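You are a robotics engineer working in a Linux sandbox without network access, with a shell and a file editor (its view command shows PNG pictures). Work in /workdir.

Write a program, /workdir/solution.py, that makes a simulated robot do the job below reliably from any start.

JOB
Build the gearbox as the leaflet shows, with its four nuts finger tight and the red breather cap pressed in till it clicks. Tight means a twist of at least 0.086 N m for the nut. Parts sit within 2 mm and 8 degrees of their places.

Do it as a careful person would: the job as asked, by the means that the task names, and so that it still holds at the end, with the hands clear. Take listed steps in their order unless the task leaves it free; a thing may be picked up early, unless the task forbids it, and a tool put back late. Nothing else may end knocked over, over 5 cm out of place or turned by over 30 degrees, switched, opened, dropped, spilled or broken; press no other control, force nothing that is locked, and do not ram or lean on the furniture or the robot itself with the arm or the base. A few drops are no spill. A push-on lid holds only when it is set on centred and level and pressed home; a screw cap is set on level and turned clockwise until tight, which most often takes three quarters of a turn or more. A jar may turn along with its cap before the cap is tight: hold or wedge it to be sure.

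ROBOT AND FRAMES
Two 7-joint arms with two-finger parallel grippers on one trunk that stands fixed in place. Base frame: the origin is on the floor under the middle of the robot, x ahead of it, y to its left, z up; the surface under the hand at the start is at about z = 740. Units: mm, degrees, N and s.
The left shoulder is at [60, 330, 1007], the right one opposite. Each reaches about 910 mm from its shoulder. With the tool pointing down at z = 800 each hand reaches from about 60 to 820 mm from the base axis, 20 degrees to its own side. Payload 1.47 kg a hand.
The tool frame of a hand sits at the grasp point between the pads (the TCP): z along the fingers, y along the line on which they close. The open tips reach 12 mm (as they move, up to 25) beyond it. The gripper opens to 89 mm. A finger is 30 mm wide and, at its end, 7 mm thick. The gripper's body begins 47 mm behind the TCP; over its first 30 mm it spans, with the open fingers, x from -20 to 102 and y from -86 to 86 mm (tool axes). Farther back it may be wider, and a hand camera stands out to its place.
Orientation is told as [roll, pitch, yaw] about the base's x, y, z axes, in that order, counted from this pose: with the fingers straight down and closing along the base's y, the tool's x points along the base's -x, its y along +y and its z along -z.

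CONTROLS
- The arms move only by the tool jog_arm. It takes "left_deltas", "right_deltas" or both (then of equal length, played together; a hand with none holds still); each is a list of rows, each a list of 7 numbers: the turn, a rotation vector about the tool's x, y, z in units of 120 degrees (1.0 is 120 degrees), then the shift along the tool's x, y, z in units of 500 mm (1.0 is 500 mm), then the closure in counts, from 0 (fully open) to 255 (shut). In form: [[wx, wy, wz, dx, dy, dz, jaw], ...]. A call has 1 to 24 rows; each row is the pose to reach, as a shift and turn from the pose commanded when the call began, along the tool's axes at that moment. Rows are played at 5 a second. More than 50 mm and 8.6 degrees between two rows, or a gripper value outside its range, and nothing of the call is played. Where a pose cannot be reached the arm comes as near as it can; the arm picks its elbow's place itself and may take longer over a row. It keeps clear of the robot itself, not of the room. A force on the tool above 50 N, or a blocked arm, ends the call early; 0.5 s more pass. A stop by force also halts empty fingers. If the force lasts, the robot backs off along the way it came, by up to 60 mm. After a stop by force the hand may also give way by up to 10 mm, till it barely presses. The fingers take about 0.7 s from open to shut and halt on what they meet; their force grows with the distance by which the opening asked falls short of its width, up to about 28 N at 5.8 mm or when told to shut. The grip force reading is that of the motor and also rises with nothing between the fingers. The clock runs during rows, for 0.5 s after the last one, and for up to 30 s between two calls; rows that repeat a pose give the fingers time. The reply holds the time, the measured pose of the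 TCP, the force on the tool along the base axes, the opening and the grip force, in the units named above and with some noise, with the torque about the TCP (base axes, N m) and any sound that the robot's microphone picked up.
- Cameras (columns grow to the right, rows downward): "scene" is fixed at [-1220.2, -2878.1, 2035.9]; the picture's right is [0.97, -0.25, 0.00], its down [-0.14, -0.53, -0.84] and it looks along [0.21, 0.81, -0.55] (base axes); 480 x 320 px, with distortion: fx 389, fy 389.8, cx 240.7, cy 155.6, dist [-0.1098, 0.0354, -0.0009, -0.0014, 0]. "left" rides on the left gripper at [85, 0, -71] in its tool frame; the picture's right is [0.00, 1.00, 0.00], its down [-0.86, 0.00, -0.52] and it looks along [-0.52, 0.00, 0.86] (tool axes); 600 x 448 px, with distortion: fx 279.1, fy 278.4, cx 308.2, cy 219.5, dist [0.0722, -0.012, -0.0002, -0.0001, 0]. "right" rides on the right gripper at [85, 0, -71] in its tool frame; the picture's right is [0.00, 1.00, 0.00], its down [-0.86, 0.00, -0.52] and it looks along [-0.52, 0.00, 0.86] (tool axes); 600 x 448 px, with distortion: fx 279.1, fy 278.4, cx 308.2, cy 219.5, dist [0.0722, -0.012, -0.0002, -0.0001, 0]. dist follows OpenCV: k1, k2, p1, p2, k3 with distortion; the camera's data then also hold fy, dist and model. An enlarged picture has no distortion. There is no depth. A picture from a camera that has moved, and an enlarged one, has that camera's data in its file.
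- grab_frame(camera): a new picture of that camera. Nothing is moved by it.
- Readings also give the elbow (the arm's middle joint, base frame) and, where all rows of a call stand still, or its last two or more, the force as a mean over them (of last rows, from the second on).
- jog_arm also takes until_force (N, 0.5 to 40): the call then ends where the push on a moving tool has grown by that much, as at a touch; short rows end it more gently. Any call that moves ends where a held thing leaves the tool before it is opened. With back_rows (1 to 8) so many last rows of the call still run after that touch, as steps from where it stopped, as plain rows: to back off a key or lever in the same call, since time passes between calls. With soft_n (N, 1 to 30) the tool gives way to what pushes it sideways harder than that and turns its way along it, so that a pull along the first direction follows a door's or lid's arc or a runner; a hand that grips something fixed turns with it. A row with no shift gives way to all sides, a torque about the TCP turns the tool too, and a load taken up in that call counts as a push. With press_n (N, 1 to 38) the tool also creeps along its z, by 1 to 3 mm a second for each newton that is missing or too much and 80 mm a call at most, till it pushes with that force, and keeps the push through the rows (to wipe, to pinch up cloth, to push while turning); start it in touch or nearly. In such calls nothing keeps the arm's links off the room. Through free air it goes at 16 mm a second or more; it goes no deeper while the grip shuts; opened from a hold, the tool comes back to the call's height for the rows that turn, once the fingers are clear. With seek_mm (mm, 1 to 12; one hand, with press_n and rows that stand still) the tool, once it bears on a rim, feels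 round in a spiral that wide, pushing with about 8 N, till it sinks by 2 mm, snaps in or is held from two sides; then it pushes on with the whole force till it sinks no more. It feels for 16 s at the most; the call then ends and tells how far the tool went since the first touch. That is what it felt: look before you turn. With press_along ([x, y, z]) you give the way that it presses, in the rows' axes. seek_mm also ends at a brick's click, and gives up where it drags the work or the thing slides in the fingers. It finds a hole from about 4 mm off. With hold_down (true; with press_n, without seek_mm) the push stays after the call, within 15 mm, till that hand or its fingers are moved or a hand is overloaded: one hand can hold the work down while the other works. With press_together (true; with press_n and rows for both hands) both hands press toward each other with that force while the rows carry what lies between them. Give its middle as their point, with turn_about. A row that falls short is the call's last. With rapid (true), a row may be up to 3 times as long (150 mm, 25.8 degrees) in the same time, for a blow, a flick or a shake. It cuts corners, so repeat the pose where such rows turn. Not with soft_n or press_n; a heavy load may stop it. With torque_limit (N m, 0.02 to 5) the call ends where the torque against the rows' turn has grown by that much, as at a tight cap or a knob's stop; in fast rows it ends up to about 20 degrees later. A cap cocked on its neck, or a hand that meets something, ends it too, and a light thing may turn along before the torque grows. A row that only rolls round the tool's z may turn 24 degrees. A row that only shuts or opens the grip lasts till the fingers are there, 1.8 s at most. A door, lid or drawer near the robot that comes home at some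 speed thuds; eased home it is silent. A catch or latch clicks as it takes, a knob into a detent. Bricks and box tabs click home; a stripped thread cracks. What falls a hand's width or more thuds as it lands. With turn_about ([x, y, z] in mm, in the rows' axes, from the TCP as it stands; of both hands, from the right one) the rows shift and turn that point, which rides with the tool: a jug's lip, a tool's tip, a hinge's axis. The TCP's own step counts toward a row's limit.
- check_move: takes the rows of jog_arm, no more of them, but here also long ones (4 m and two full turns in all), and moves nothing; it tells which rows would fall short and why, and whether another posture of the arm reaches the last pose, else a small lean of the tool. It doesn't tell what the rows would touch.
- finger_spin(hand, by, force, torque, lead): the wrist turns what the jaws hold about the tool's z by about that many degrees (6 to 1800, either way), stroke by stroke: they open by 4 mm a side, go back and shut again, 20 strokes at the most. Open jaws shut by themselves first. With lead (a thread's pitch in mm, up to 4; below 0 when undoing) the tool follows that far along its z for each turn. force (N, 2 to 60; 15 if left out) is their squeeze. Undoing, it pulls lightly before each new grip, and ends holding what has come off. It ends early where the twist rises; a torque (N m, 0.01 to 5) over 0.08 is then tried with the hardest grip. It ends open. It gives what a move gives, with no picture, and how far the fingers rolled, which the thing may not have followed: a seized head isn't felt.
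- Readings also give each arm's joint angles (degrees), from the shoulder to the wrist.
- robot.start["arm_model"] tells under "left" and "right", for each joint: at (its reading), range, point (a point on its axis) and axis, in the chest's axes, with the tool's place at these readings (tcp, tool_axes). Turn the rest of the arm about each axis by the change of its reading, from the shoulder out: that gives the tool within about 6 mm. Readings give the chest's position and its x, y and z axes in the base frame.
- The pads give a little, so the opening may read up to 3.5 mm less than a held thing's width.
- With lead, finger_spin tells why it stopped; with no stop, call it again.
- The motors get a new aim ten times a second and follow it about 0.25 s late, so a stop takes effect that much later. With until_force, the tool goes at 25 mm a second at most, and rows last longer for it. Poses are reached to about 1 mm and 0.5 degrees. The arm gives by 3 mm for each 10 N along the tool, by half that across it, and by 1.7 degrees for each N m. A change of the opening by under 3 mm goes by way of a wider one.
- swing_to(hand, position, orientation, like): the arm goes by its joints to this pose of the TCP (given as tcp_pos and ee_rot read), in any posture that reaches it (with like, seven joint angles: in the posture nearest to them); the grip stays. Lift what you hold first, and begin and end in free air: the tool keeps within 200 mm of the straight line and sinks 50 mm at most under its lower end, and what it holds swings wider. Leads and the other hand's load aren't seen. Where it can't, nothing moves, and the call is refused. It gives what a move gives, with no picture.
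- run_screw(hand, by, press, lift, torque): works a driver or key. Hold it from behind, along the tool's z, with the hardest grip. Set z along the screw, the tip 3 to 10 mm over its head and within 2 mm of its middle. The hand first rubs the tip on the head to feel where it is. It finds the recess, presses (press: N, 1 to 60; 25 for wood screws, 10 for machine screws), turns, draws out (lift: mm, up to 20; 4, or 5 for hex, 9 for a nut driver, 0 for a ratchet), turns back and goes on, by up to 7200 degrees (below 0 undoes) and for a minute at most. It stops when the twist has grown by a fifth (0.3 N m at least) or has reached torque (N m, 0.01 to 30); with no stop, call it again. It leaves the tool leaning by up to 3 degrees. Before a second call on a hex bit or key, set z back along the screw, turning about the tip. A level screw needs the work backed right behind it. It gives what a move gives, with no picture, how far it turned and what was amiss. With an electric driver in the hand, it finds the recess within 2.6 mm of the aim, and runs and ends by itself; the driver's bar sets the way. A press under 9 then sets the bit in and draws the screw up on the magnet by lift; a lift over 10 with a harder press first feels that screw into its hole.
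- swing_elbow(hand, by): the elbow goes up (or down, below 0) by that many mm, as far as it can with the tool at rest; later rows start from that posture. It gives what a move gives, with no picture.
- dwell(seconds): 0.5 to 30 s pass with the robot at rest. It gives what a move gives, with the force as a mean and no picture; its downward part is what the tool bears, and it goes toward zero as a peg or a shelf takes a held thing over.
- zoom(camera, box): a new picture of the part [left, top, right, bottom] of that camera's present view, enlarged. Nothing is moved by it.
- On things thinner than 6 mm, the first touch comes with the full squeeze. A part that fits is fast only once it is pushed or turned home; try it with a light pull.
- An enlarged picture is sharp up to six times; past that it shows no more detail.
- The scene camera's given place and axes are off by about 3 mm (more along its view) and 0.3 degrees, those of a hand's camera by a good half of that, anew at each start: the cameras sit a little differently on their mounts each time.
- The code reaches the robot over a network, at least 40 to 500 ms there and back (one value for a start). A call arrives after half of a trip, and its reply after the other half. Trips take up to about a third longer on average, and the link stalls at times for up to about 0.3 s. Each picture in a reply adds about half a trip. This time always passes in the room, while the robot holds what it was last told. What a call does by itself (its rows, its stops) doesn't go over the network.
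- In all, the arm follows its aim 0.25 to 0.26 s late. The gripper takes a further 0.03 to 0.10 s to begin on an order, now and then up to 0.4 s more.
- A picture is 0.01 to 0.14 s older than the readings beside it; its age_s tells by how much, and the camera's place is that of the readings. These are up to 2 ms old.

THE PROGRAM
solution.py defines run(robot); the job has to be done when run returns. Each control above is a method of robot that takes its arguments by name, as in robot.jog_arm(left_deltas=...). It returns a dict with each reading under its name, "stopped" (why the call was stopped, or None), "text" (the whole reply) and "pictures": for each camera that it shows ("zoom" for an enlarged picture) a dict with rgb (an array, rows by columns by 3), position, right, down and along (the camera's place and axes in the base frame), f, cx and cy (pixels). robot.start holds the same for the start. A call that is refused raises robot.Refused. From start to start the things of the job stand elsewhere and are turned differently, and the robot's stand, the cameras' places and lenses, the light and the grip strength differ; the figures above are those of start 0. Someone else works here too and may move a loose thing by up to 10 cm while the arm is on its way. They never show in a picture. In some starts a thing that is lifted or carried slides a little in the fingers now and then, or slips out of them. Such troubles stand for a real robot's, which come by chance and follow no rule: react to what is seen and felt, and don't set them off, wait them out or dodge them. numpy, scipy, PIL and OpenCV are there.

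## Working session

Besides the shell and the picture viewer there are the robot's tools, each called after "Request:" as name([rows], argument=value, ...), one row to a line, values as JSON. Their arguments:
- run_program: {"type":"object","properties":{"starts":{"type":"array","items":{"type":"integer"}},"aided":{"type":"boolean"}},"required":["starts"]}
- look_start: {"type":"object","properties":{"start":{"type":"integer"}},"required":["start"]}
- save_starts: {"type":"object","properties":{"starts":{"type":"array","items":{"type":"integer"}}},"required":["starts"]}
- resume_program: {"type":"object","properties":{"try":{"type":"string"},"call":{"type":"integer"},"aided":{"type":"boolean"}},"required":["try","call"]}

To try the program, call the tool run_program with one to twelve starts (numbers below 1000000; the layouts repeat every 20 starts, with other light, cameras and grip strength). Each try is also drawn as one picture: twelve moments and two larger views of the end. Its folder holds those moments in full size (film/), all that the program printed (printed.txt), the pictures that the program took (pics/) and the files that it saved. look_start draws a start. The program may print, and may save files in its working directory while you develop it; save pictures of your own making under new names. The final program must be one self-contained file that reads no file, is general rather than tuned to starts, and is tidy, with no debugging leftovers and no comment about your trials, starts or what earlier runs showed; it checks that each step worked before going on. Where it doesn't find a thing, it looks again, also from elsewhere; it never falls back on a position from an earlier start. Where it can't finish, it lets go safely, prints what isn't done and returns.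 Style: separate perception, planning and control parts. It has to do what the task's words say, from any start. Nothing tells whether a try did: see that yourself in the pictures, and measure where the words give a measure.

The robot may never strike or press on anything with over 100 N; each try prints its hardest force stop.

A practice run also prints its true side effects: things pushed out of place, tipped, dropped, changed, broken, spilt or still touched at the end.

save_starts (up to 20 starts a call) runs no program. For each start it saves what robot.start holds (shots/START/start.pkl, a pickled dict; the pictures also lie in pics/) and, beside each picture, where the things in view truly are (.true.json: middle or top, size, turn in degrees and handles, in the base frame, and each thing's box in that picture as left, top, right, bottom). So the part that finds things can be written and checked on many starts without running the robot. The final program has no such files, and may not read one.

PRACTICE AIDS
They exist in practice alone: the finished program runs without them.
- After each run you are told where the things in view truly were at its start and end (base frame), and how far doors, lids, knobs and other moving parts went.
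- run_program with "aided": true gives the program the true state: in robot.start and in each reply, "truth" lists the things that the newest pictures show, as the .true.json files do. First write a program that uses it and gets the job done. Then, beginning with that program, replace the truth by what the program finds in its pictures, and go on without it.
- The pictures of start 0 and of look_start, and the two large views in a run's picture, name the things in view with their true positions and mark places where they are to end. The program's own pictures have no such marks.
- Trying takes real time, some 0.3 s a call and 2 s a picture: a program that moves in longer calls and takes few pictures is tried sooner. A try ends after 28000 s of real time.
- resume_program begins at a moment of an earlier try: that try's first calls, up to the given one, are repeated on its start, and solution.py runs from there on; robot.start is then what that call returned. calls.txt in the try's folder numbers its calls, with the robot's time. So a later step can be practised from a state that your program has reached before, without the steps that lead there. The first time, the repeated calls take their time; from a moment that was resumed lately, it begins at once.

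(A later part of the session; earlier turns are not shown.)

```bash
cd /workdir && wc -l src/*.py && cat src/f_job.py
```

```text
   118 src/a_geometry.py
   316 src/b_parts.py
   707 src/c_perception.py
   531 src/d_planning.py
   276 src/e_control.py
   480 src/f_job.py
  2428 total


# ======================================================================================
# The job
# ======================================================================================

ATTEMPTS = 8
GOOD_FIT, FAIR_FIT, POOR_FIT = 0.58, 0.42, 0.3
SURVEY_STATIONS = ((360, 470), (590, 400), (590, 110), (400, 30), (360, 270))
LOOK_ALIKES = ((NUT, PINION_SHAFT, SMALL_GEAR), (SHORT_SHAFT, LONG_SHAFT))


class Scout:
    """Moves the cameras about and keeps what is known of the bench up to date."""

    def __init__(self, robot):
        self.arms = {side: Arm(robot, side) for side in SIDE_SIGN}
        self.slots = leaflet_steps()
        self.bench = None
        self.surveys = 0

    def solids(self):
        return self.bench.solids() if self.bench else []

    def use(self, side):
        """Gives one arm the bench to itself."""
        for arm in self.arms.values():
            if arm.side != side:
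                arm.park(self.solids())
        return self.arms.get(side)

    def sides(self):
        """Both sides, that of the arm at work first."""
        return sorted(SIDE_SIGN, key=lambda side: self.arms[side].parked)

    def survey(self):
        """Looks all over the bench for the gearbox, the furniture and the parts."""
        stations = self.look_over_bench()
        views = list(stations)
        if self.bench is None:
            self.set_up(stations)
        bench = self.bench
        earlier, bench.loose = bench.loose, []
        bench.furniture[BLOCK] = find_block(views, bench.origin) or bench.furniture[BLOCK]
        if not self.track_gearbox(self.over_gearbox()):
            self.find_gearbox_anew(views)
        self.confirm(self.candidates(views, earlier), stations)
        if bench.missing():
            self.search_missing(views)
        note('SURVEYED', len(bench.loose), 'missing', [k.name for k in bench.missing()])  #dbg

    def look_over_bench(self):
        """Wide views of all the bench, from new places each time, with their arms and poses."""
        stations, shift = {}, 25 * spokes(137 * self.surveys) * (self.surveys > 0)
        self.surveys += 1
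        for side in self.sides():
            arm, sign = self.use(side), SIDE_SIGN[side]
            arm.park(self.solids())
            arm.open_to(FULL_OPENING)
            colours = []
            for x, y in SURVEY_STATIONS + shift[:2]:
                pose = within_reach(side, np.array([x, sign * y, 985, 0, 10, sign * 90.0]))
                arm.travel(pose, self.solids())
                view = arm.wide_view()
                stations[view] = (arm, pose)
                colours.append(bench_colour(view))
            arm.bench_colour = np.median(colours, axis=0)
        return stations

    def set_up(self, stations):
        """Finds the case, the leaflet and the block, and calibrates the cameras on the case."""
        views = list(stations)
        case = find_marked(views, CASE, (500, 0), 250)
        leaflet = case and find_leaflet(views, case.placed)
        block = case and find_block(views, case.placed)
        if not (leaflet and block):
            raise Setback("the case, the leaflet or the shaft block is not in sight")
        solids = solids_of([case, leaflet])
        first, second = (self.calibrate(side, case, solids) for side in self.sides())
        if apart(first, second) > 1.2:
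            raise Setback("the two cameras don't agree where the case is")
        case.placed = first @ nudge(change_between(first, second) / 2)
        for view, (arm, _) in stations.items():
            view.correct(arm.mount_error, arm.bias)
        self.bench = Bench(case, self.slots)
        self.bench.furniture.update({LEAFLET: leaflet, BLOCK: block})

    def calibrate(self, side, case, solids):
        """Calibrates a hand's camera; gives the frame of the case as that camera has it."""
        arm, views, tools = self.use(side), [], []
        rings = [cylinder(19, 0, CASE_RINGS, seat).moved(case.placed) for seat in SEATS]
        for turn, back, height in ((-90, 0, 130), (0, -60, 130), (0, 85, 130), (0, 0, 230),
                                   (90, 0, 130)):
            yaw = easy_yaw(side, case.position) + SIDE_SIGN[side] * turn
            pose = np.r_[case.position + spokes(yaw) * back + UP * height, 0, 0, yaw]
            arm.travel(within_reach(side, pose), solids)
            views.append(arm.close_view(rings, 12).mask_hand(arm.opening))
            tools.append(arm.tool)
        result = calibrate(views, tools, case.placed)
        arm.park(solids)
        if result is None:
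            raise Setback(f"the {side} camera doesn't show the case clearly")
        arm.mount_error, arm.bias, placed = result
        note('cal', side, arm.mount_error, arm.bias, placed[:3, 3], heading(placed))  #dbg
        return placed

    def candidates(self, views, earlier):
        """The parts that seem to stand on the bench, and those that stood there last time."""
        bench = self.bench
        sockets = [bench.furniture[BLOCK].placed @ frame(socket) for socket in BLOCK_SOCKETS[:2]]
        large = [] if bench.cover else [find_marked(views, COVER, (520, 100), 480)]
        if bench.open_slots(LONG_SHAFT):
            large += [Thing(LONG_SHAFT, socket) for socket in sockets]
        large = [thing for thing in large if thing]
        spotted = spot_in_all(views, bench.origin, bench.solids() + solids_of(large))
        things = [thing for thing in earlier if lean(thing.placed) < UPRIGHT]
        for thing in large + spotted:
            if thing.kind and all(apart(thing.placed, other.placed) > 10 for other in things):
                things.append(thing)
        return [thing for thing in things
                if all(apart(thing.placed, frame(pose[:3])) > 25 for pose in bench.mishaps)]

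    def confirm(self, candidates, stations):
        """Takes a close look at each candidate from the station that shows it best."""
        solids = self.solids()
        best = {thing: best_view(stations, thing, solids) for thing in candidates}
        for view, (arm, pose) in sorted(stations.items(), key=lambda item: item[1][0].parked):
            things = [thing for thing in candidates if best[thing] is view]
            if things:
                self.use(arm.side).travel(pose, solids)
            for thing in things:
                if self.inspect(arm, thing):
                    self.bench.enlist(thing)

    def inspect(self, arm, thing):
        """Looks closely at a standing part to see what and where it is; tells if it is there."""
        kinds = next((kinds for kinds in LOOK_ALIKES if thing.kind in kinds), [thing.kind])
        view = arm.close_view(thing.solids, 14)
        blockers = self.bench.solids(but=thing) + view.fingers(arm.opening)
        placed, fit, kind = max(((*locate(view, kind, thing.placed, 14, blockers), kind)
                                 for kind in kinds), key=FIT)
        note('inspect', kind.name, placed[:3, 3], heading(placed), 'moved', (placed[:3, 3] - thing.position)[:2], 'fit', fit)  #dbg
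        snap(view, kind, placed, 'inspect', blockers)  #dbg
        if fit > GOOD_FIT:
            thing.kind, thing.placed, thing.certainty = kind, placed, fit
        return fit > GOOD_FIT

    def search_missing(self, views):
        """Studies the patches that nothing accounts for, and the places that may hide a part."""
        bench, studied, doubtful = self.bench, [], []
        patches = [thing.position + 15 * UP
                   for thing in spot_in_all(views, bench.origin, bench.solids())]
        hidden = bench.hiding_places()
        note('leads', [k.name for k in bench.missing()], np.round(patches).tolist())  #dbg
        for place in patches[:2] + hidden[:4] + patches[2:8] + hidden[4:]:
            if bench.missing() and all(np.linalg.norm((place - old)[:2]) > 35 for old in studied):
                doubtful += self.study(place)
                studied.append(place)
        bench.enlist(*doubtful)

    def look_round(self, solids, margin):
        """Enlarged views of some solids from several sides."""
        middle = np.mean([solid.placed[:3, 3] for solid in solids], axis=0)
        arm, views = self.use("left" if middle[1] > 0 else "right"), []
        arm.asked_opening = FULL_OPENING
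        for pose in viewpoints(arm.side, middle, self.solids()):
            arm.travel(pose, self.solids())
            views.append(arm.close_view(solids, margin).mask_hand(arm.opening))
        return views

    def study(self, place):
        """Looks for the missing parts round a place, however they lie; gives the doubtful finds."""
        bench, absent, doubtful = self.bench, [], []
        views = self.look_round([cylinder(65, -15, 35).moved(frame(place))], 0)
        for kind in bench.missing() if len(views) > 1 else []:
            if kind in absent:
                continue
            thing = Thing(kind, *locate_anyhow(views, kind, place, 60, bench.solids(),
                                               bench.nests(kind)))
            keep('study', views, kind, place, thing.placed, thing.certainty, bench)  #dbg
            if thing.certainty > FAIR_FIT and bench.bears(thing):
                closer = self.look_round(thing.solids, 10)
                centre = thing.middle  #dbg
                thing = Thing(kind, *locate_anyhow(closer if len(closer) > 1 else views, kind,
                                                   thing.middle, 12, bench.solids(), [thing.placed]))
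                keep('closer', closer, kind, centre, thing.placed, thing.certainty, bench)  #dbg
            if thing.certainty > FAIR_FIT and bench.bears(thing):
                if thing.certainty > GOOD_FIT:
                    bench.enlist(Thing(kind, thing.placed))
                    continue
                doubtful.append(thing)
            absent.append(kind)
        return doubtful

    def over_gearbox(self):
        """Brings an empty hand over the gearbox."""
        arm = self.use(self.sides()[0])
        arm.asked_opening = FULL_OPENING
        pose = np.r_[self.bench.case.position + 135 * UP, 0, 0, 90 * SIDE_SIGN[arm.side]]
        arm.travel(within_reach(arm.side, pose), self.solids())
        return arm

    def track_gearbox(self, arm):
        """Looks where the case is now, for it stands loose; tells whether it was seen."""
        bench = self.bench
        top = bench.cover or bench.case
        view = arm.close_view(bench.case.solids[1:], 6)
        hand = view.fingers(arm.opening) + (arm.load.solids if arm.held else [])
        blockers = bench.solids(but=top) + hand
        guess, _ = search([view], top.kind, top.placed, 12, np.arange(-5, 5.1), 0.8, blockers)
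        placed, fit = refine([view], top.kind, guess, blockers=blockers)
        note('track', top.kind.name, change_between(top.placed, placed)[[0, 1, 5]], fit)  #dbg
        snap(view, top.kind, placed, 'track', blockers)  #dbg
        if fit < POOR_FIT:
            return False
        bench.move_gearbox(placed @ np.linalg.inv(top.placed))
        if bench.cover:
            play = np.array([0.7, 0.7, 0.01, 0.01, 0.01, 0.4])
            case, fit = refine([view], CASE, bench.case.placed, play,
                               bench.solids(but=bench.case) + hand)
            note('   studs', change_between(bench.case.placed, case)[[0, 1, 5]], fit)  #dbg
            if fit > POOR_FIT:
                bench.case.placed = case
        return True

    def find_gearbox_anew(self, views):
        """Follows a gearbox that has been moved far; one that is only hidden stays as known."""
        top = self.bench.cover or self.bench.case
        found = find_marked(views, top.kind, top.position, 130)
        if found:
            change = frame((*found.position[:2], top.position[2]), heading(found.placed))
            change = change @ np.linalg.inv(top.placed)
            self.bench.move_gearbox(change)
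            if not self.track_gearbox(self.over_gearbox()):
                self.bench.move_gearbox(np.linalg.inv(change))

    def check_gearbox(self, slot):
        """Looks where the gearbox is, and how the parts that a gear must fit are turned."""
        arm = self.over_gearbox()
        self.track_gearbox(arm)
        for thing in (self.bench.fitted[other] for other in (slot.shaft, slot.mate) if other):
            view = arm.close_view(thing.solids, 6)
            blockers = self.bench.solids(but=thing) + view.fingers(arm.opening)
            placed, fit = locate(view, thing.kind, thing.placed, 4, blockers)
            note('heading', thing.kind.name, wrap(heading(placed) - heading(thing.placed), thing.kind.look_period), fit)  #dbg
            snap(view, thing.kind, placed, 'heading', blockers)  #dbg
            if fit > GOOD_FIT:
                thing.placed = frame(thing.position, heading(placed))

    def check_hold(self, arm, likely):
        """Looks how the part sits in the fingers; tells whether that could be made out."""
        view = arm.close_view(arm.load.solids, 9)
        placed, fit = locate_held(view, arm.held, arm.grip.width, likely)
        snap(view, arm.held.kind, view.tool @ placed, 'hold', view.fingers(arm.grip.width + 0.8))  #dbg
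        if fit > FAIR_FIT:
            arm.held.placed = placed
        return fit > FAIR_FIT

    def check_seated(self, arm, slot, turn):
        """Looks whether a part sits at home, from several sides if in doubt, and notes it."""
        thing = Thing(slot.kind, frame(self.bench.home(slot)[:3, 3], turn))
        views = [arm.close_view(thing.solids, 8)]
        hand = views[0].fingers(arm.opening)
        for again in (False, True):
            if again:
                views, hand = self.look_round(thing.solids, 8) or views, []
            placed, fit = locate_seated(views, slot.kind, thing.placed, self.solids() + hand)
            note('verify', slot.name, change_between(thing.placed, placed), 'fit', fit)  #dbg
            snap(views[0], slot.kind, placed, 'verify', self.solids() + hand)  #dbg
            if fit > GOOD_FIT and abs(placed[2, 3] - thing.position[2]) < 3 and lean(placed) < 8:
                self.bench.fitted[slot] = Thing(slot.kind, frame(thing.position, heading(placed)))
                return
        raise Setback(f"the {slot.kind.name} doesn't sit right")


class Job(Scout):
    """Fits the parts one after the other."""

    def approach(self, plan):
        arm = self.use(plan.side)
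        arm.asked_opening = min(plan.opening, FULL_OPENING)
        arm.travel(arm.shape.hovering(plan.pose), self.solids())
        return arm

    def choose(self, slot, parts):
        """The first of the parts that the fingers can get at, and the plan for it."""
        for thing in parts:
            plan = plan_transfer(self.bench, thing, slot)
            if plan:
                note('plan', thing.kind.name, plan.side, plan.pose, plan.opening, plan.cost, f'RELAY {lean(thing.placed):.0f}>{lean(plan.grip.rest):.0f}' if plan.stops else 'direct')  #dbg
                return thing, plan
        raise Setback(f"no {slot.kind.name} is {'within reach' if parts else 'in sight'}")

    def fetch(self, slot):
        """Takes a part into a hand that can fit it, by way of the bench where it has to."""
        for _ in range(6):
            thing, plan = self.choose(slot, self.bench.parts_for(slot))
            if lean(thing.placed) < UPRIGHT:
                if not self.inspect(self.approach(plan), thing) or thing.kind is not slot.kind:
                    raise Setback(f"the {slot.kind.name} is no longer where it was")
                thing, plan = self.choose(slot, [thing])
            arm = self.approach(plan)
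            self.pick_up(arm, thing, plan)
            if not plan.stops:
                return arm
            self.put_down(arm, plan.stops)
        raise Setback(f"no hand can bring the {slot.kind.name} to the case")

    def close_on(self, arm, plan):
        name, leeway = plan.grip.kind.name, 5.0 if plan.stops else 1.5
        if not arm.feel_to(plan.pose, 4) and arm.pose[2] > plan.pose[2] + leeway:
            raise Setback(f"the fingers met something on the way to the {name}")
        arm.grip = plan.grip
        arm.open_to(0)
        note('gripped', name, arm.opening, arm.read('gripper_force'), arm.pose - plan.pose)  #dbg
        if abs(arm.opening - plan.grip.width + 1) > 1.5 + leeway:
            raise Setback(f"the fingers missed the {name}")

    def pick_up(self, arm, thing, plan):
        kind = thing.kind
        self.close_on(arm, plan)
        held = np.linalg.inv(arm.tool) @ thing.placed
        held[1, 3] -= apply(held @ pinch_axis(kind), UP * kind.grip_height)[1]
        arm.held = Thing(kind, held)
        if not self.check_hold(arm, JUST_TAKEN) and not plan.stops:
            arm.release()
            raise Setback(f"the {kind.name} sits askew in the fingers")
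        self.bench.loose.remove(thing)
        arm.rise()

    def carry(self, arm, goals, stroke=0.0):
        """Brings the held part over the best of the goals, and gives that goal."""
        goal, _ = best_placing(arm.side, arm.grip, goals, self.solids(), stroke)
        pose = hand_pose(arm.side, goal @ arm.grip.tool)
        note('carry', pose, _)  #dbg
        arm.travel(arm.shape.hovering(pose), self.solids())
        return goal

    def put_down(self, arm, stops):
        kind, stop = arm.held.kind, self.carry(arm, stops)
        if arm.aim[4] > EASY_LEAN:
            arm.raise_elbow()
        if arm.feel_to(above(arm.bringing(stop), 22), 4):
            self.check_hold(arm, SAGGED if lean(arm.tool) > 170 else BETWEEN_PADS)
            if arm.feel_to(above(arm.bringing(stop), 7), 4):
                arm.feel_to(above(arm.bringing(stop), -6), 2.5, 1.0)
        thing = arm.load
        note('put down', kind.name, thing.position - stop[:3, 3], lean(thing.placed), arm.read('wrist_force'))  #dbg
        arm.release()
        arm.release()
        arm.rise()
        place = np.r_[thing.middle[:2], BENCH_HEIGHT]
        if will_stand(kind, stop):
            self.bench.loose.append(Thing(kind, frame(place, heading(thing.placed))))
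        else:
            self.bench.enlist(*self.study(place + 15 * UP))

    def enter(self, arm, slot):
        """Brings the held part into its slot, as far as the fingers take it."""
        bench, kind = self.bench, slot.kind
        short_of_home = {NUT: THREAD_START - slot.home, CAP: 4.0}.get(kind, 0.0)
        for _ in range(3):
            goal = self.carry(arm, bench.goals(slot), stroke_of(kind))
            before = bench.home(slot)
            if kind is not COVER and not self.track_gearbox(arm):
                raise Setback("the gearbox is no longer where it was")
            goal = bench.home(slot) @ np.linalg.inv(before) @ goal
            entry = raised(goal, BENCH_HEIGHT + slot.entry - goal[2, 3])
            if not arm.feel_to(above(arm.bringing(entry), 18), 4):
                raise Setback(f"something is in the way of the {kind.name}")
            if not self.check_hold(arm, SAGGED) or lean(arm.held.placed) < 172:
                raise Setback(f"the {kind.name} has turned in the fingers")
            arm.move(above(arm.bringing(entry), 5))
            if insert(arm, raised(goal, short_of_home)):
                return
            arm.rise()
        raise Setback(f"the {kind.name} would not go in")

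    def secure(self, arm, slot, thing):
        """Screws or presses home a part that has entered its slot, and lets go of it."""
        kind, fast = slot.kind, True
        top = apply(self.bench.home(slot), UP * kind.height)
        if kind is NUT:
            arm.held = None
            fast = run_down(arm, thing)
        elif kind is CAP and arm.held:
            click_in(arm)
        arm.release()
        if kind is BEARING:
            fast = push_home(arm, top, 15.0)
        elif kind is CAP and not arm.clicks:
            fast = push_home(arm, top, 2.0)
        arm.rise()
        if not fast:
            raise Setback(f"the {kind.name} did not get fast")
        self.check_seated(arm, slot, heading(thing.placed) if kind is not NUT else arm.aim[5])

    def fit(self, slot):
        bench, kind = self.bench, slot.kind
        for arm in self.arms.values():
            arm.clicks = 0
        thing = next(iter(bench.parts_for(slot)), None)
        left = bench.depth_left(slot, thing) if thing else np.inf
        if kind in (BEARING, NUT, CAP) and np.isfinite(left):
            plan = plan_return(bench, thing, slot)
            arm = self.approach(plan)
            if kind is NUT:
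                self.close_on(arm, plan)
            else:
                arm.feel_to(plan.pose, 4)
            self.secure(arm, slot, bench.loose.pop(bench.loose.index(thing)))
        elif left < 1.5:
            bench.fitted[slot] = bench.loose.pop(bench.loose.index(thing))
        else:
            if slot.shaft or kind is COVER:
                self.check_gearbox(slot)
            arm = self.fetch(slot)
            self.enter(arm, slot)
            self.secure(arm, slot, arm.load)

    def free_hands(self):
        """Puts down what a hand still holds, and takes the hands up."""
        for arm in self.arms.values():
            if arm.held:
                arm.rise()
                spots = free_spots(self.bench, arm.held.kind, self.solids())
                self.put_down(arm, [place @ arm.grip.rest for place in facing_all_ways(spots)])
            elif not arm.parked:
                arm.release()
                arm.rise()

    def persist(self, slot):
        """Tries to fill a slot, with a new survey after each setback; tells whether it did."""
        for attempt in range(ATTEMPTS):
            try:
                if attempt or not self.bench:
                    self.free_hands()
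                    self.survey()
                save_state(self)  #dbg
                self.fit(slot)
                self.bench.mishaps.clear()
                return True
            except Setback as setback:
                print(f"{slot.name}: {setback}")
                note('SETBACK', slot.name, setback)  #dbg
                if self.bench:
                    self.bench.mishaps += [arm.pose for arm in self.arms.values() if not arm.parked]
                    save_state(self)  #dbg
        return False

    def withdraw(self):
        """Leaves the bench with empty hands; at worst they put their parts straight down."""
        for _ in range(3):
            try:
                self.free_hands()
                self.use(None)
                return
            except Setback as setback:
                print(f"withdrawing: {setback}")
        for arm in self.arms.values():
            with suppress(Setback):
                if arm.held:
                    arm.feel_to(above(arm.shape.hovering(arm.aim), BENCH_HEIGHT - TRAVEL_HEIGHT), 3)
                arm.release()
                arm.rise()

    def build(self):
        for number, slot in enumerate(self.slots):
            if self.bench and slot in self.bench.fitted: continue  #dbg
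            if not self.persist(slot):
                print("Not done:", ", ".join(slot.name for slot in self.slots[number:]))
                break
        else:
            print("The gearbox is built: the nuts are tight and the breather cap is home.")
        self.withdraw()


def run(robot):
    robot = Logged(robot)  #dbg
    Job(robot).build()
```

```bash
cd /workdir && cat src/d_planning.py
```

```text
# ======================================================================================
# Planning
# ======================================================================================

TRAVEL_HEIGHT = BENCH_HEIGHT + 112.0    # clear of every part, wherever it may have been put
PICK_PLAYS = (12.0, 5.0, 2.5)           # how much wider than a part the fingers come down on it
RELEASE_PLAY = 4.0
STROKE = 120.0                          # the turn given to a nut between two grips
REACH = 628.0                           # from the shoulder to the wrist's middle joint
EASY_LEAN = 35                          # what the wrist can do at any yaw
UPRIGHT = 4.0                           # the lean up to which a part counts as standing


class Bench:
    """What is known to stand on the bench."""

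    def __init__(self, case, slots):
        self.case, self.slots = case, slots
        self.origin = case.placed       # where the case stood when the bench was first seen
        self.furniture = {BACK_OF_BENCH: Thing(BACK_OF_BENCH, self.origin)}
        self.loose = []
        self.fitted = {}
        self.mishaps = []               # the hand poses in which the present step went wrong

    def solids(self, but=None):
        things = [self.case, *self.furniture.values(), *self.loose, *self.fitted.values()]
        return solids_of(thing for thing in things if thing is not but)

    @property
    def cover(self):
        return next((thing for thing in self.fitted.values() if thing.kind is COVER), None)

    def open_slots(self, kind=None):
        return [slot for slot in self.slots
                if slot not in self.fitted and kind in (slot.kind, None)]

    def missing(self):
        """The kinds of the parts that are neither fitted nor known to lie anywhere."""
        wanted = Counter(slot.kind for slot in self.open_slots())
        wanted -= Counter(thing.kind for thing in self.loose)
        return sorted(wanted.elements(), key=lambda kind: -kind.extent)

    def enlist(self, *things):
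        """Notes loose parts; of two at one place, or with one too many, the less certain goes."""
        parts, self.loose = [*things, *self.loose], []
        for part in sorted(parts, key=lambda part: -part.certainty):
            if part.kind in self.missing() and all(
                    np.linalg.norm(part.middle - other.middle) > 8 for other in self.loose):
                self.loose.append(part)

    def bears(self, thing):
        """Whether a part can lie where it seems to; the leaflet is too steep to hold any."""
        points = apply(thing.placed, thing.kind.corners)
        return room_at(points, self.solids(but=self.furniture[LEAFLET])).min() < GEAR_HEIGHT + 2

    def move_gearbox(self, change):
        for thing in (self.case, *self.fitted.values()):
            thing.placed = change @ thing.placed

    def home(self, slot):
        """The frame of a part that sits in its slot; the cover has some play on the studs."""
        base = self.cover if self.cover and slot.kind is not NUT else self.case
        return base.placed @ frame((*slot.point, BENCH_HEIGHT + slot.home - base.position[2]))

    def depth_left(self, slot, thing):
        """How far a part that has entered a slot is from home; infinite where it isn't in."""
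        home = self.home(slot)
        entered = (thing.kind is slot.kind and apart(thing.placed, home) < 3
                   and lean(thing.placed) < 15 and thing.position[2] < BENCH_HEIGHT + slot.entry + 1)
        return thing.position[2] - home[2, 3] if entered else np.inf

    def parts_for(self, slot):
        """The loose parts that may fill a slot, the nearest first."""
        others = [other for other in self.open_slots(slot.kind) if other.point != slot.point]
        parts = [thing for thing in self.loose if thing.kind is slot.kind
                 and all(self.depth_left(other, thing) > 10 for other in others)]
        return sorted(parts, key=lambda thing: apart(thing.placed, self.home(slot)))

    def nests(self, kind):
        """The frames in which a part would sit in or round something else."""
        frames = [raised(self.home(slot), by) for slot in self.open_slots(kind)[:4]
                  for by in np.arange(0, slot.entry - slot.home, 3)]
        if kind in SHAFTS:
            frames += [self.furniture[BLOCK].placed @ frame(socket) for socket in BLOCK_SOCKETS]
        return [nest for nest in frames if all(apart(nest, part.placed) > 5 for part in self.loose)]

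    def hiding_places(self):
        """The places at which a part may lie on or against something, near the mishaps first."""
        things = [self.cover or self.case, self.furniture[BLOCK], *self.loose]
        places = [apply(thing.placed, (0, y, min(thing.kind.height, 35))) for thing in things
                  for y in ((-50, 50) if thing.kind.radius > 60 else (0,))]
        places += [np.r_[pose[:2], BENCH_HEIGHT + 15] for pose in self.mishaps]
        near = [pose[:2] for pose in self.mishaps] or [self.case.position[:2]]
        return sorted(places, key=lambda place: np.linalg.norm(near - place[:2], axis=1).min())

    def goals(self, slot):
        """The frames, one as good as another, to which the fingers bring a slot's part."""
        kind, home = slot.kind, self.home(slot)
        if kind is BEARING:
            return turned(raised(home, slot.ring - slot.home - BEARING.grip_height + 0.5), 10)
        if kind in (NUT, CAP):
            return turned(home, 10)
        if slot.shaft:
            return meshing_goals(kind, home, self.fitted[slot.shaft], self.fitted.get(slot.mate))
        return [home] if kind is COVER else turned(home @ frame(yaw=90), kind.look_period)


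def turned(placed, step):
    return [placed @ frame(yaw=turn) for turn in np.arange(0, 359, step)]


def meshing_goals(kind, home, shaft, mate):
    """The frames in which a gear goes onto its shaft's hexagon and between its mate's teeth."""
    seat = frame(home[:3, 3])
    if mate is None:
        return turned(seat @ frame(yaw=heading(shaft.placed)), 60)
    offset = shaft.position - mate.position
    toward = np.degrees(np.arctan2(offset[1], offset[0]))
    (number, phase), (mate_number, mate_phase) = TEETH[kind], TEETH[mate.kind]
    mate_at = (toward - heading(mate.placed)) * mate_number / 360 - mate_phase
    yaws = toward + 180 - (0.5 - mate_at + phase + np.arange(number)) * 360 / number
    return [seat @ frame(yaw=yaw) for yaw in yaws
            if abs(wrap(yaw - heading(shaft.placed), 60)) < 3]


# ---- Poses and routes of a hand ------------------------------------------------------

class Shape:
    """The outer points of a hand and of what it holds, in the tool frame."""

    def __init__(self, opening, held=None):
        self.bulk = body_solids(opening)
        self.fingers = np.vstack([solid.skin(5) for solid in finger_solids(opening)])
        self.body = np.vstack([solid.skin(14) for solid in self.bulk])
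        load = [solid.skin(14) for solid in held.solids] if held else []
        self.points = np.vstack([self.fingers, self.body, *load])

    def gaps(self, pose, solids):
        """How near the shape comes to each of the solids that are close by.

        A slender solid could pass between the points, so its top is also held against the body.
        """
        tool = tool_frame(pose)
        points = apply(tool, self.points)
        low, high, gaps, tops = points.min(axis=0), points.max(axis=0), [30.0], [np.zeros(3)]
        for solid in solids:
            middle, extent = solid.placed[:3, 3], np.abs(solid.placed[:3, :3]) @ solid.half + 30
            if (middle + extent > low).all() and (middle - extent < high).all():
                near = points[(np.abs(points - middle) < extent).all(axis=1)]
                gaps.append(solid.distance(near).min(initial=30.0))
                tops.append(apply(solid.placed, UP * solid.half))
        tops = apply(np.linalg.inv(tool), tops)
        return np.min([gaps, *(solid.distance(tops) for solid in self.bulk)], axis=0)

    def hovering(self, pose):
        """The pose straight above this one in which all of the shape is at travel height."""
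        return above(pose, TRAVEL_HEIGHT - apply(tool_frame(pose), self.points)[:, 2].min())


empty_hand = lru_cache(Shape)


def easy_yaw(side, position):
    """The yaw in the middle of what the wrist can do over this place."""
    return bearing_from_shoulder(side, position) + 135.0 * SIDE_SIGN[side]


def hand_pose(side, tool):
    return tool_pose(tool, easy_yaw(side, tool[:3, 3]))


def strain(side, pose):
    """How awkward a pose is for an arm; infinite where it is out of reach."""
    axis = tool_frame(pose)[:3, 2]
    flange = pose[:3] - 247.0 * axis - shoulder(side)
    stretch = np.linalg.norm(flange - 76.0 * unit(flange - (flange @ axis) * axis))
    twist = SIDE_SIGN[side] * (pose[5] - easy_yaw(side, pose))
    least, most = (-60, 0) if pose[4] > EASY_LEAN + 7 else (-140, 140)
    if stretch > REACH or np.linalg.norm(flange) < 200 or not least <= twist <= most:
        return np.inf
    return (twist / 80) ** 4 + ((stretch - 400) / 200) ** 4 + stretch / 200


def within_reach(side, pose):
    """The pose, drawn toward the shoulder as far as it takes to reach it with ease."""
    inward = np.r_[-spokes(bearing_from_shoulder(side, pose)), 0, 0, 0]
    return next((pose + by * inward for by in range(0, 200, 10)
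                 if np.isfinite(strain(side, pose + (by - 10) * inward))), pose)


def pose_cost(side, pose, shape, solids):
    cost = max(strain(side, pose), strain(side, shape.hovering(pose)))
    if np.isinf(cost):
        return cost
    gaps = shape.gaps(pose, solids)
    return cost + np.sum(30 * np.exp(-gaps / 3)) if gaps.min() > 0 else np.inf


def viewpoints(side, target, solids):
    """Three poses from which a hand's camera sees a place from directions far apart."""
    options = []
    for turn, back, aside in product(range(-120, 121, 30), (45, 125), (-130, 0, 130)):
        yaw = easy_yaw(side, target) + turn
        eye = apply(frame(target, yaw), (-back, aside, 240))
        pose = np.r_[apply(frame(eye, yaw) @ FINGERS_DOWN, -CAMERA_MOUNT[:3, 3]), 0, 0, yaw]
        hidden = room_at(np.linspace(target, eye, 40)[3:], solids).min() < 0
        cost = pose_cost(side, pose, empty_hand(FULL_OPENING), solids) + 15 * hidden
        options.append((min(cost, 1000), eye, pose))
    chosen = [min(options, key=itemgetter(0))]
    for _ in range(2):
        chosen.append(max(options, key=lambda option: min(
            230, *(np.linalg.norm(option[1] - eye) for _, eye, _ in chosen)) - 8 * option[0]))
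    return sorted((pose for cost, _, pose in chosen if cost < 1000), key=itemgetter(5))


def steps_between(start, end, shift, turn):
    """How many steps of this shift and turn lie between two poses."""
    return max(np.linalg.norm(end[:3] - start[:3]) / shift,
               np.abs(end[3:] - start[3:]).sum() / turn)


def plan_route(side, start, end, shape, solids):
    """Waypoints that lead up, across and down again, round or over what is in the way."""
    eased = [np.r_[pose[:4], min(pose[4], EASY_LEAN), pose[5]] for pose in (start, end)]
    floor = max(shape.hovering(pose)[2] for pose in (start, *eased, end))
    solids = [solid for solid in solids if solid.hull(0)[:, 2].max() > TRAVEL_HEIGHT - 15]
    best, widest = None, -np.inf
    for rise, retreat in ((0, 0), (0, 60), (50, 0), (50, 60), (50, 130), (120, 60), (200, 60)):
        route = [above(pose, max(floor + rise - pose[2], 0)) for pose in (start, *eased, end)]
        if retreat:
            front = max(start[0], end[0]) - 2 * retreat
            route[2:2] = [np.r_[min(pose[0], front), pose[1:]] for pose in route[1:3]]
        if best and any(np.isinf(strain(side, pose)) for pose in route):
            continue
        gap = min(shape.gaps(pose, solids).min() for a, b in zip(route, route[1:])
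                  for pose in np.linspace(a, b, int(steps_between(a, b, 25, 12)) + 2))
        if gap > widest + 1:
            best, widest = route + [end], gap
        if gap > 20:
            break
    return best


def screwed(pose, centre, turn):
    """The pose after the hand has followed a nut clockwise round its stud by this turn."""
    position = centre + apply(frame(yaw=-turn), pose[:3] - centre) - UP * THREAD_PITCH * turn / 360
    return np.r_[position, pose[3:5], pose[5] - turn]


# ---- Grips and transfers -------------------------------------------------------------

@dataclass(eq=False)
class Grip:
    """A way to hold a part."""
    kind: Kind
    tool: np.ndarray        # the tool's frame in that of the part
    width: float
    rest: np.ndarray        # the part's frame over a spot of the bench when it is let go there
    cost: float = 0.0

    def turned(self, turn):
        axis = pinch_axis(self.kind)
        change = axis @ frame(yaw=turn) @ np.linalg.inv(axis)
        return replace(self, tool=change @ self.tool, rest=self.rest @ frame(yaw=-turn))


def pinch_axis(kind):
    """The frame about which the fingers close on a part: the cover's is its middle boss."""
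    return frame((*SEATS[1], 0), 90) if kind is COVER else frame()


def grip_turns(kind):
    """The turns at which a standing part is taken: a hexagon by its flats, the cover crosswise."""
    if kind is COVER:
        return (0, -12, 12, 180, 168, 192)
    return range(0, 360, 60 if kind in (NUT, SHORT_SHAFT, LONG_SHAFT) else 10)


@lru_cache
def fitting_grips(kind):
    """The grips from straight above in which a part is fitted.

    A nut is taken near an edge of the pads, so that they can turn it close to a boss.
    """
    tips = pinch_axis(kind) @ frame(UP * kind.grip_height) @ FINGERS_DOWN
    tools = [tips @ frame((offset, 0, -tip_reach(kind.grip_width)))
             for offset in ((-7, 7) if kind is NUT else (0,))]
    return [Grip(kind, tool, kind.grip_width, frame()).turned(turn)
            for turn in grip_turns(kind) for tool in tools]


def will_stand(kind, rest):
    """Whether a part that is let go in this frame settles onto its foot."""
    return min(lean(rest), 180 - lean(rest) if kind.reversible else 180) < kind.righting + 1


def laid_out(kind, placed):
    """A part that leans as in this frame, put on the level zero so that it leans toward -x."""
    toward = np.degrees(np.arctan2(placed[1, 2], placed[0, 2])) if kind is not COVER else 180
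    return kind.resting(frame(yaw=180 - toward) @ frame(-placed[:3, 3]) @ placed)


def best_rest(kind, tool, tilt, shape):
    """The best way to put a part down from a tilted grip, and its cost: standing, or else lying."""
    best = (None, np.inf)
    for pitch in range(-EASY_LEAN, 76, 5):
        rest = frame(pitch=pitch - tilt)
        if will_stand(kind, rest):
            cost = (pitch / 25) ** 2 + min(lean(rest), 180 - lean(rest)) / 2
        elif kind is not COVER and 60 < lean(rest) < 101:
            cost = (pitch / 25) ** 2 + abs(lean(rest) - 80) + 100
        else:
            continue
        rest = laid_out(kind, rest)
        if (cost < best[1] and apply(rest @ tool, shape.fingers)[:, 2].min() > 1
                and apply(rest @ tool, shape.body)[:, 2].min() > 7):
            best = (rest, cost)
    return best


@lru_cache
def tilted_grips(kind, tilt):
    """The grips in which the hand is pitched by so much against the part, the best first."""
    grips, axis = [], pinch_axis(kind)
    for (width, bottom, top), offset, depth in product(kind.handles, (0, -5, 5, -10, 10),
                                                       (-2, -1, 0, 1, 2, 3, 5, 8, 14)):
        tip, shape = tip_reach(width), empty_hand(width)
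        tool = (axis @ frame(UP * (bottom + top) / 2, 0, tilt) @ FINGERS_DOWN
                @ frame((offset, 0, depth - tip)))
        x, _, z = apply(np.linalg.inv(tool) @ axis, np.outer(np.linspace(bottom, top, 20), UP)).T
        hold = np.clip(np.minimum(15 - np.abs(x), tip - z), 0, 5).mean() * min(top - bottom, 12)
        points = apply(tool, empty_hand(width + 2).points)
        if hold > 6 and min(solid.distance(points).min() for solid in kind.solids) > 0.8:
            rest, cost = best_rest(kind, tool, tilt, shape)
            if rest is not None:
                grips.append(Grip(kind, tool, width, rest, cost + 150 / hold + width / 10))
    return sorted(grips, key=lambda grip: grip.cost)


def relay_grips(thing):
    """The grips by which a hand can take a part across its axis, however the part lies."""
    kind, grips = thing.kind, []
    turns = grip_turns(kind) if lean(thing.placed) < 20 or kind is COVER else range(0, 360, 5)
    for turn, tilt in product(turns, range(-180, 180, 5)):
        hand = thing.placed @ pinch_axis(kind) @ frame(yaw=turn, pitch=tilt)
        roll = abs(90 - lean(hand @ frame(roll=90)))
        if lean(hand) < EASY_LEAN + 1 and roll < 20:
            options = []
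            for grip in tilted_grips(kind, tilt):
                grip = grip.turned(turn)
                tips = apply(thing.placed @ grip.tool, empty_hand(grip.width).fingers)
                room = room_at(tips, []).min()
                grip.cost += lean(hand) / 4 + roll / 2 + 8 / max(room, 1)
                options += [grip] if room > 1.1 else []
                if len(options) == 6:
                    break
            grips += options
    return grips


def rough_grips(thing):
    """The grips from straight above on whatever sticks out of a round part that is hemmed in.

    The part must not taper much toward the pads' edges, and they must touch it about face to face.
    """
    kind, grips = thing.kind, []
    surface = apply(thing.placed, np.vstack([solid.round_skin(1.5) for solid in kind.solids]))
    for yaw in range(0, 180, 10):
        level = frame(thing.middle, yaw)
        points = apply(np.linalg.inv(level), surface)
        low, high = points.min(axis=0), points.max(axis=0)
        for x, z in product(np.arange(low[0] - 9, high[0] + 10, 4),
                            np.arange(high[2] - 3, max(low[2] + 2, high[2] - 25), -1.5)):
            depth = np.minimum(15 - np.abs(points[:, 0] - x), points[:, 2] - z)
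            pinched, inner = points[depth > 0], points[depth > 2]
            if len(inner) < 10:
                continue
            sides, width = (pinched[:, 1].min(), pinched[:, 1].max()), np.ptp(pinched[:, 1])
            touch = [pinched[np.abs(pinched[:, 1] - y) < 0.7, ::2].mean(axis=0) for y in sides]
            taper, skew = width - np.ptp(inner[:, 1]), np.linalg.norm(touch[1] - touch[0]) / width
            if taper < 3 and skew < 0.6 and 8 < width < 75:
                cost = 250 + 30 * taper + 100 * skew + np.linalg.norm(touch[0] + touch[1])
                tcp = (x, np.mean(sides), z + tip_reach(width))
                tools = [level @ frame(tcp, turn) @ FINGERS_DOWN for turn in (0, 180)]
                grips += [Grip(kind, np.linalg.inv(thing.placed) @ tool, round(width),
                               laid_out(kind, thing.placed), cost) for tool in tools]
    return grips


def best_placing(side, grip, goals, solids, stroke=0.0):
    """Of goals that are as good as each other, the one that suits the hand best, and its cost."""
    shape = empty_hand(grip.width + RELEASE_PLAY)
    costs = [max(pose_cost(side, screwed(hand_pose(side, goal @ grip.tool), goal[:3, 3], turn),
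                           shape, solids) for turn in np.arange(0, stroke + 1, 30))
             for goal in goals]
    return goals[int(np.argmin(costs))], min(costs)


def stroke_of(kind):
    return STROKE if kind is NUT else 0.0


@dataclass
class Transfer:
    """How a part is picked up, and where it may go then."""
    side: str
    grip: Grip
    pose: np.ndarray
    opening: float
    cost: float
    stops: list = None      # where it is put down on its way; None where it goes to its slot


def picks(bench, thing, grips, solids):
    """Yields the ways to pick a part up with one of the grips, the best first."""
    queue = []
    for side, grip in product(SIDE_SIGN, grips):
        pose = hand_pose(side, thing.placed @ grip.tool)
        failures = sum(steps_between(pose, failed, 15, 25) < 1 for failed in bench.mishaps)
        for rank, play in enumerate(PICK_PLAYS):
            cost = grip.cost + 40 * (rank + failures)
            queue.append((cost + strain(side, pose), len(queue), False,
                          Transfer(side, grip, pose, grip.width + play, cost)))
    heapify(queue)
    while queue and np.isfinite(queue[0][0]):
        _, number, checked, pick = heappop(queue)
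        if checked:
            yield pick
        else:
            pick.cost += pose_cost(pick.side, pick.pose, empty_hand(pick.opening), solids)
            heappush(queue, (pick.cost, number, True, pick))


def plan_fitting(bench, thing, goals, solids):
    """The transfer that takes a standing part straight to one of its goals, if there is one."""
    if lean(thing.placed) > UPRIGHT:
        return None
    plans, options = [], picks(bench, thing, fitting_grips(thing.kind), solids)
    for pick in options:
        pick.cost += best_placing(pick.side, pick.grip, goals, solids, stroke_of(thing.kind))[1]
        if np.isfinite(pick.cost):
            plans.append(pick)
        if len(plans) * len(goals) >= 60:
            break
    return min(plans, key=lambda plan: plan.cost, default=None)


def free_spots(bench, kind, solids):
    """Places on the bench with room for a part and the fingers, the handiest first."""
    grid = np.stack(np.meshgrid(np.arange(280, 700, 20), np.arange(-500, 501, 20)), -1)
    points = np.c_[grid.reshape(-1, 2), np.full(grid.size // 2, BENCH_HEIGHT)]
    room = np.min([solid.distance(points + 5 * UP) for solid in solids], axis=0)
    room -= kind.radius * 1.15
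    good = (room > 25) & on_bench(bench.origin, points, max(kind.radius + 30, 80))
    costs = np.linalg.norm(points[:, :2] - (400, 0), axis=1) - 5 * np.minimum(room, 60)
    spots = []
    for point in points[good][np.argsort(costs[good])]:
        if len(spots) < 16 and all(apart(frame(point), spot) > 70 for spot in spots):
            spots.append(frame(point))
    return spots


def facing_all_ways(spots):
    return [place for spot in spots for place in turned(spot, 30)]


def first_relay(bench, thing, grips, solids, standing, lying=()):
    """The best pick after which the part can be stood on, or else laid on, one of the places."""
    tried = set()
    for pick in picks(bench, thing, grips, solids):
        rest = pick.grip.rest
        way = (pick.side, *np.round(rest @ pick.grip.tool, 1).ravel())
        if way not in tried and len(tried) < 150:
            tried.add(way)
            places = standing if will_stand(thing.kind, rest) else lying
            pick.stops = [place @ rest for place in places]
            if places and best_placing(pick.side, pick.grip, pick.stops, solids)[1] < 25:
                return pick
    return None


def lying_places(bench, kind, places, solids, standing):
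    """Yields the places from which a part that lies there can be stood up with ease."""
    flat = min((kind.resting(frame(pitch=-angle)) for angle in range(90, 102)),
               key=lambda rest: apply(rest, UP * kind.height / 4)[2])
    grips = [grip for grip in relay_grips(Thing(kind, raised(flat, BENCH_HEIGHT)))
             if will_stand(kind, grip.rest)]
    grips = sorted(grips, key=lambda grip: grip.cost)[:40:4]
    for place in places:
        thing = Thing(kind, place @ flat)
        ends = apply(thing.placed, np.outer((0, 0.5, 1), UP * kind.height))
        if on_bench(bench.origin, ends, 70).all() and room_at(ends + 12 * UP, solids).min() > 15:
            plan = first_relay(bench, thing, grips, solids, standing)
            if plan and plan.cost < plan.grip.cost + 15:
                yield place


def plan_relay(bench, thing, goals, solids):
    """The transfer to a free spot from which the part can go on to a goal, if there is one."""
    def leads_on(place):
        return plan_fitting(bench, Thing(kind, place), goals, solids)

    kind, grips, lying = thing.kind, relay_grips(thing), []
    spots = free_spots(bench, kind, solids)
    if kind is COVER:
        standing = list(islice(filter(leads_on, facing_all_ways(spots)), 20))
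    else:
        standing = facing_all_ways(filter(leads_on, spots))
        lying = list(islice(lying_places(bench, kind, facing_all_ways(spots), solids, standing), 24))
        grips += rough_grips(thing)
    return first_relay(bench, thing, grips, solids, standing, lying or facing_all_ways(spots))


def plan_transfer(bench, thing, slot):
    task = (bench, thing, bench.goals(slot), bench.solids(but=thing))
    return plan_fitting(*task) or plan_relay(*task)


def plan_return(bench, thing, slot):
    """How a hand gets back at a part that has entered its slot and isn't fast there yet."""
    kind, plans = slot.kind, []
    goals = bench.goals(slot)
    if kind is NUT:
        goals = turned(frame(bench.home(slot)[:3, 3], heading(thing.placed)), 60)
    for side, grip in product(SIDE_SIGN, fitting_grips(kind)[:2]):
        goal, cost = best_placing(side, grip, goals, bench.solids(but=thing), stroke_of(kind))
        pose = hand_pose(side, raised(goal, max(thing.position[2] - goal[2, 3], 0)) @ grip.tool)
        plans.append(Transfer(side, grip, pose, grip.width + PICK_PLAYS[1], cost))
    return min(plans, key=lambda plan: plan.cost)
```

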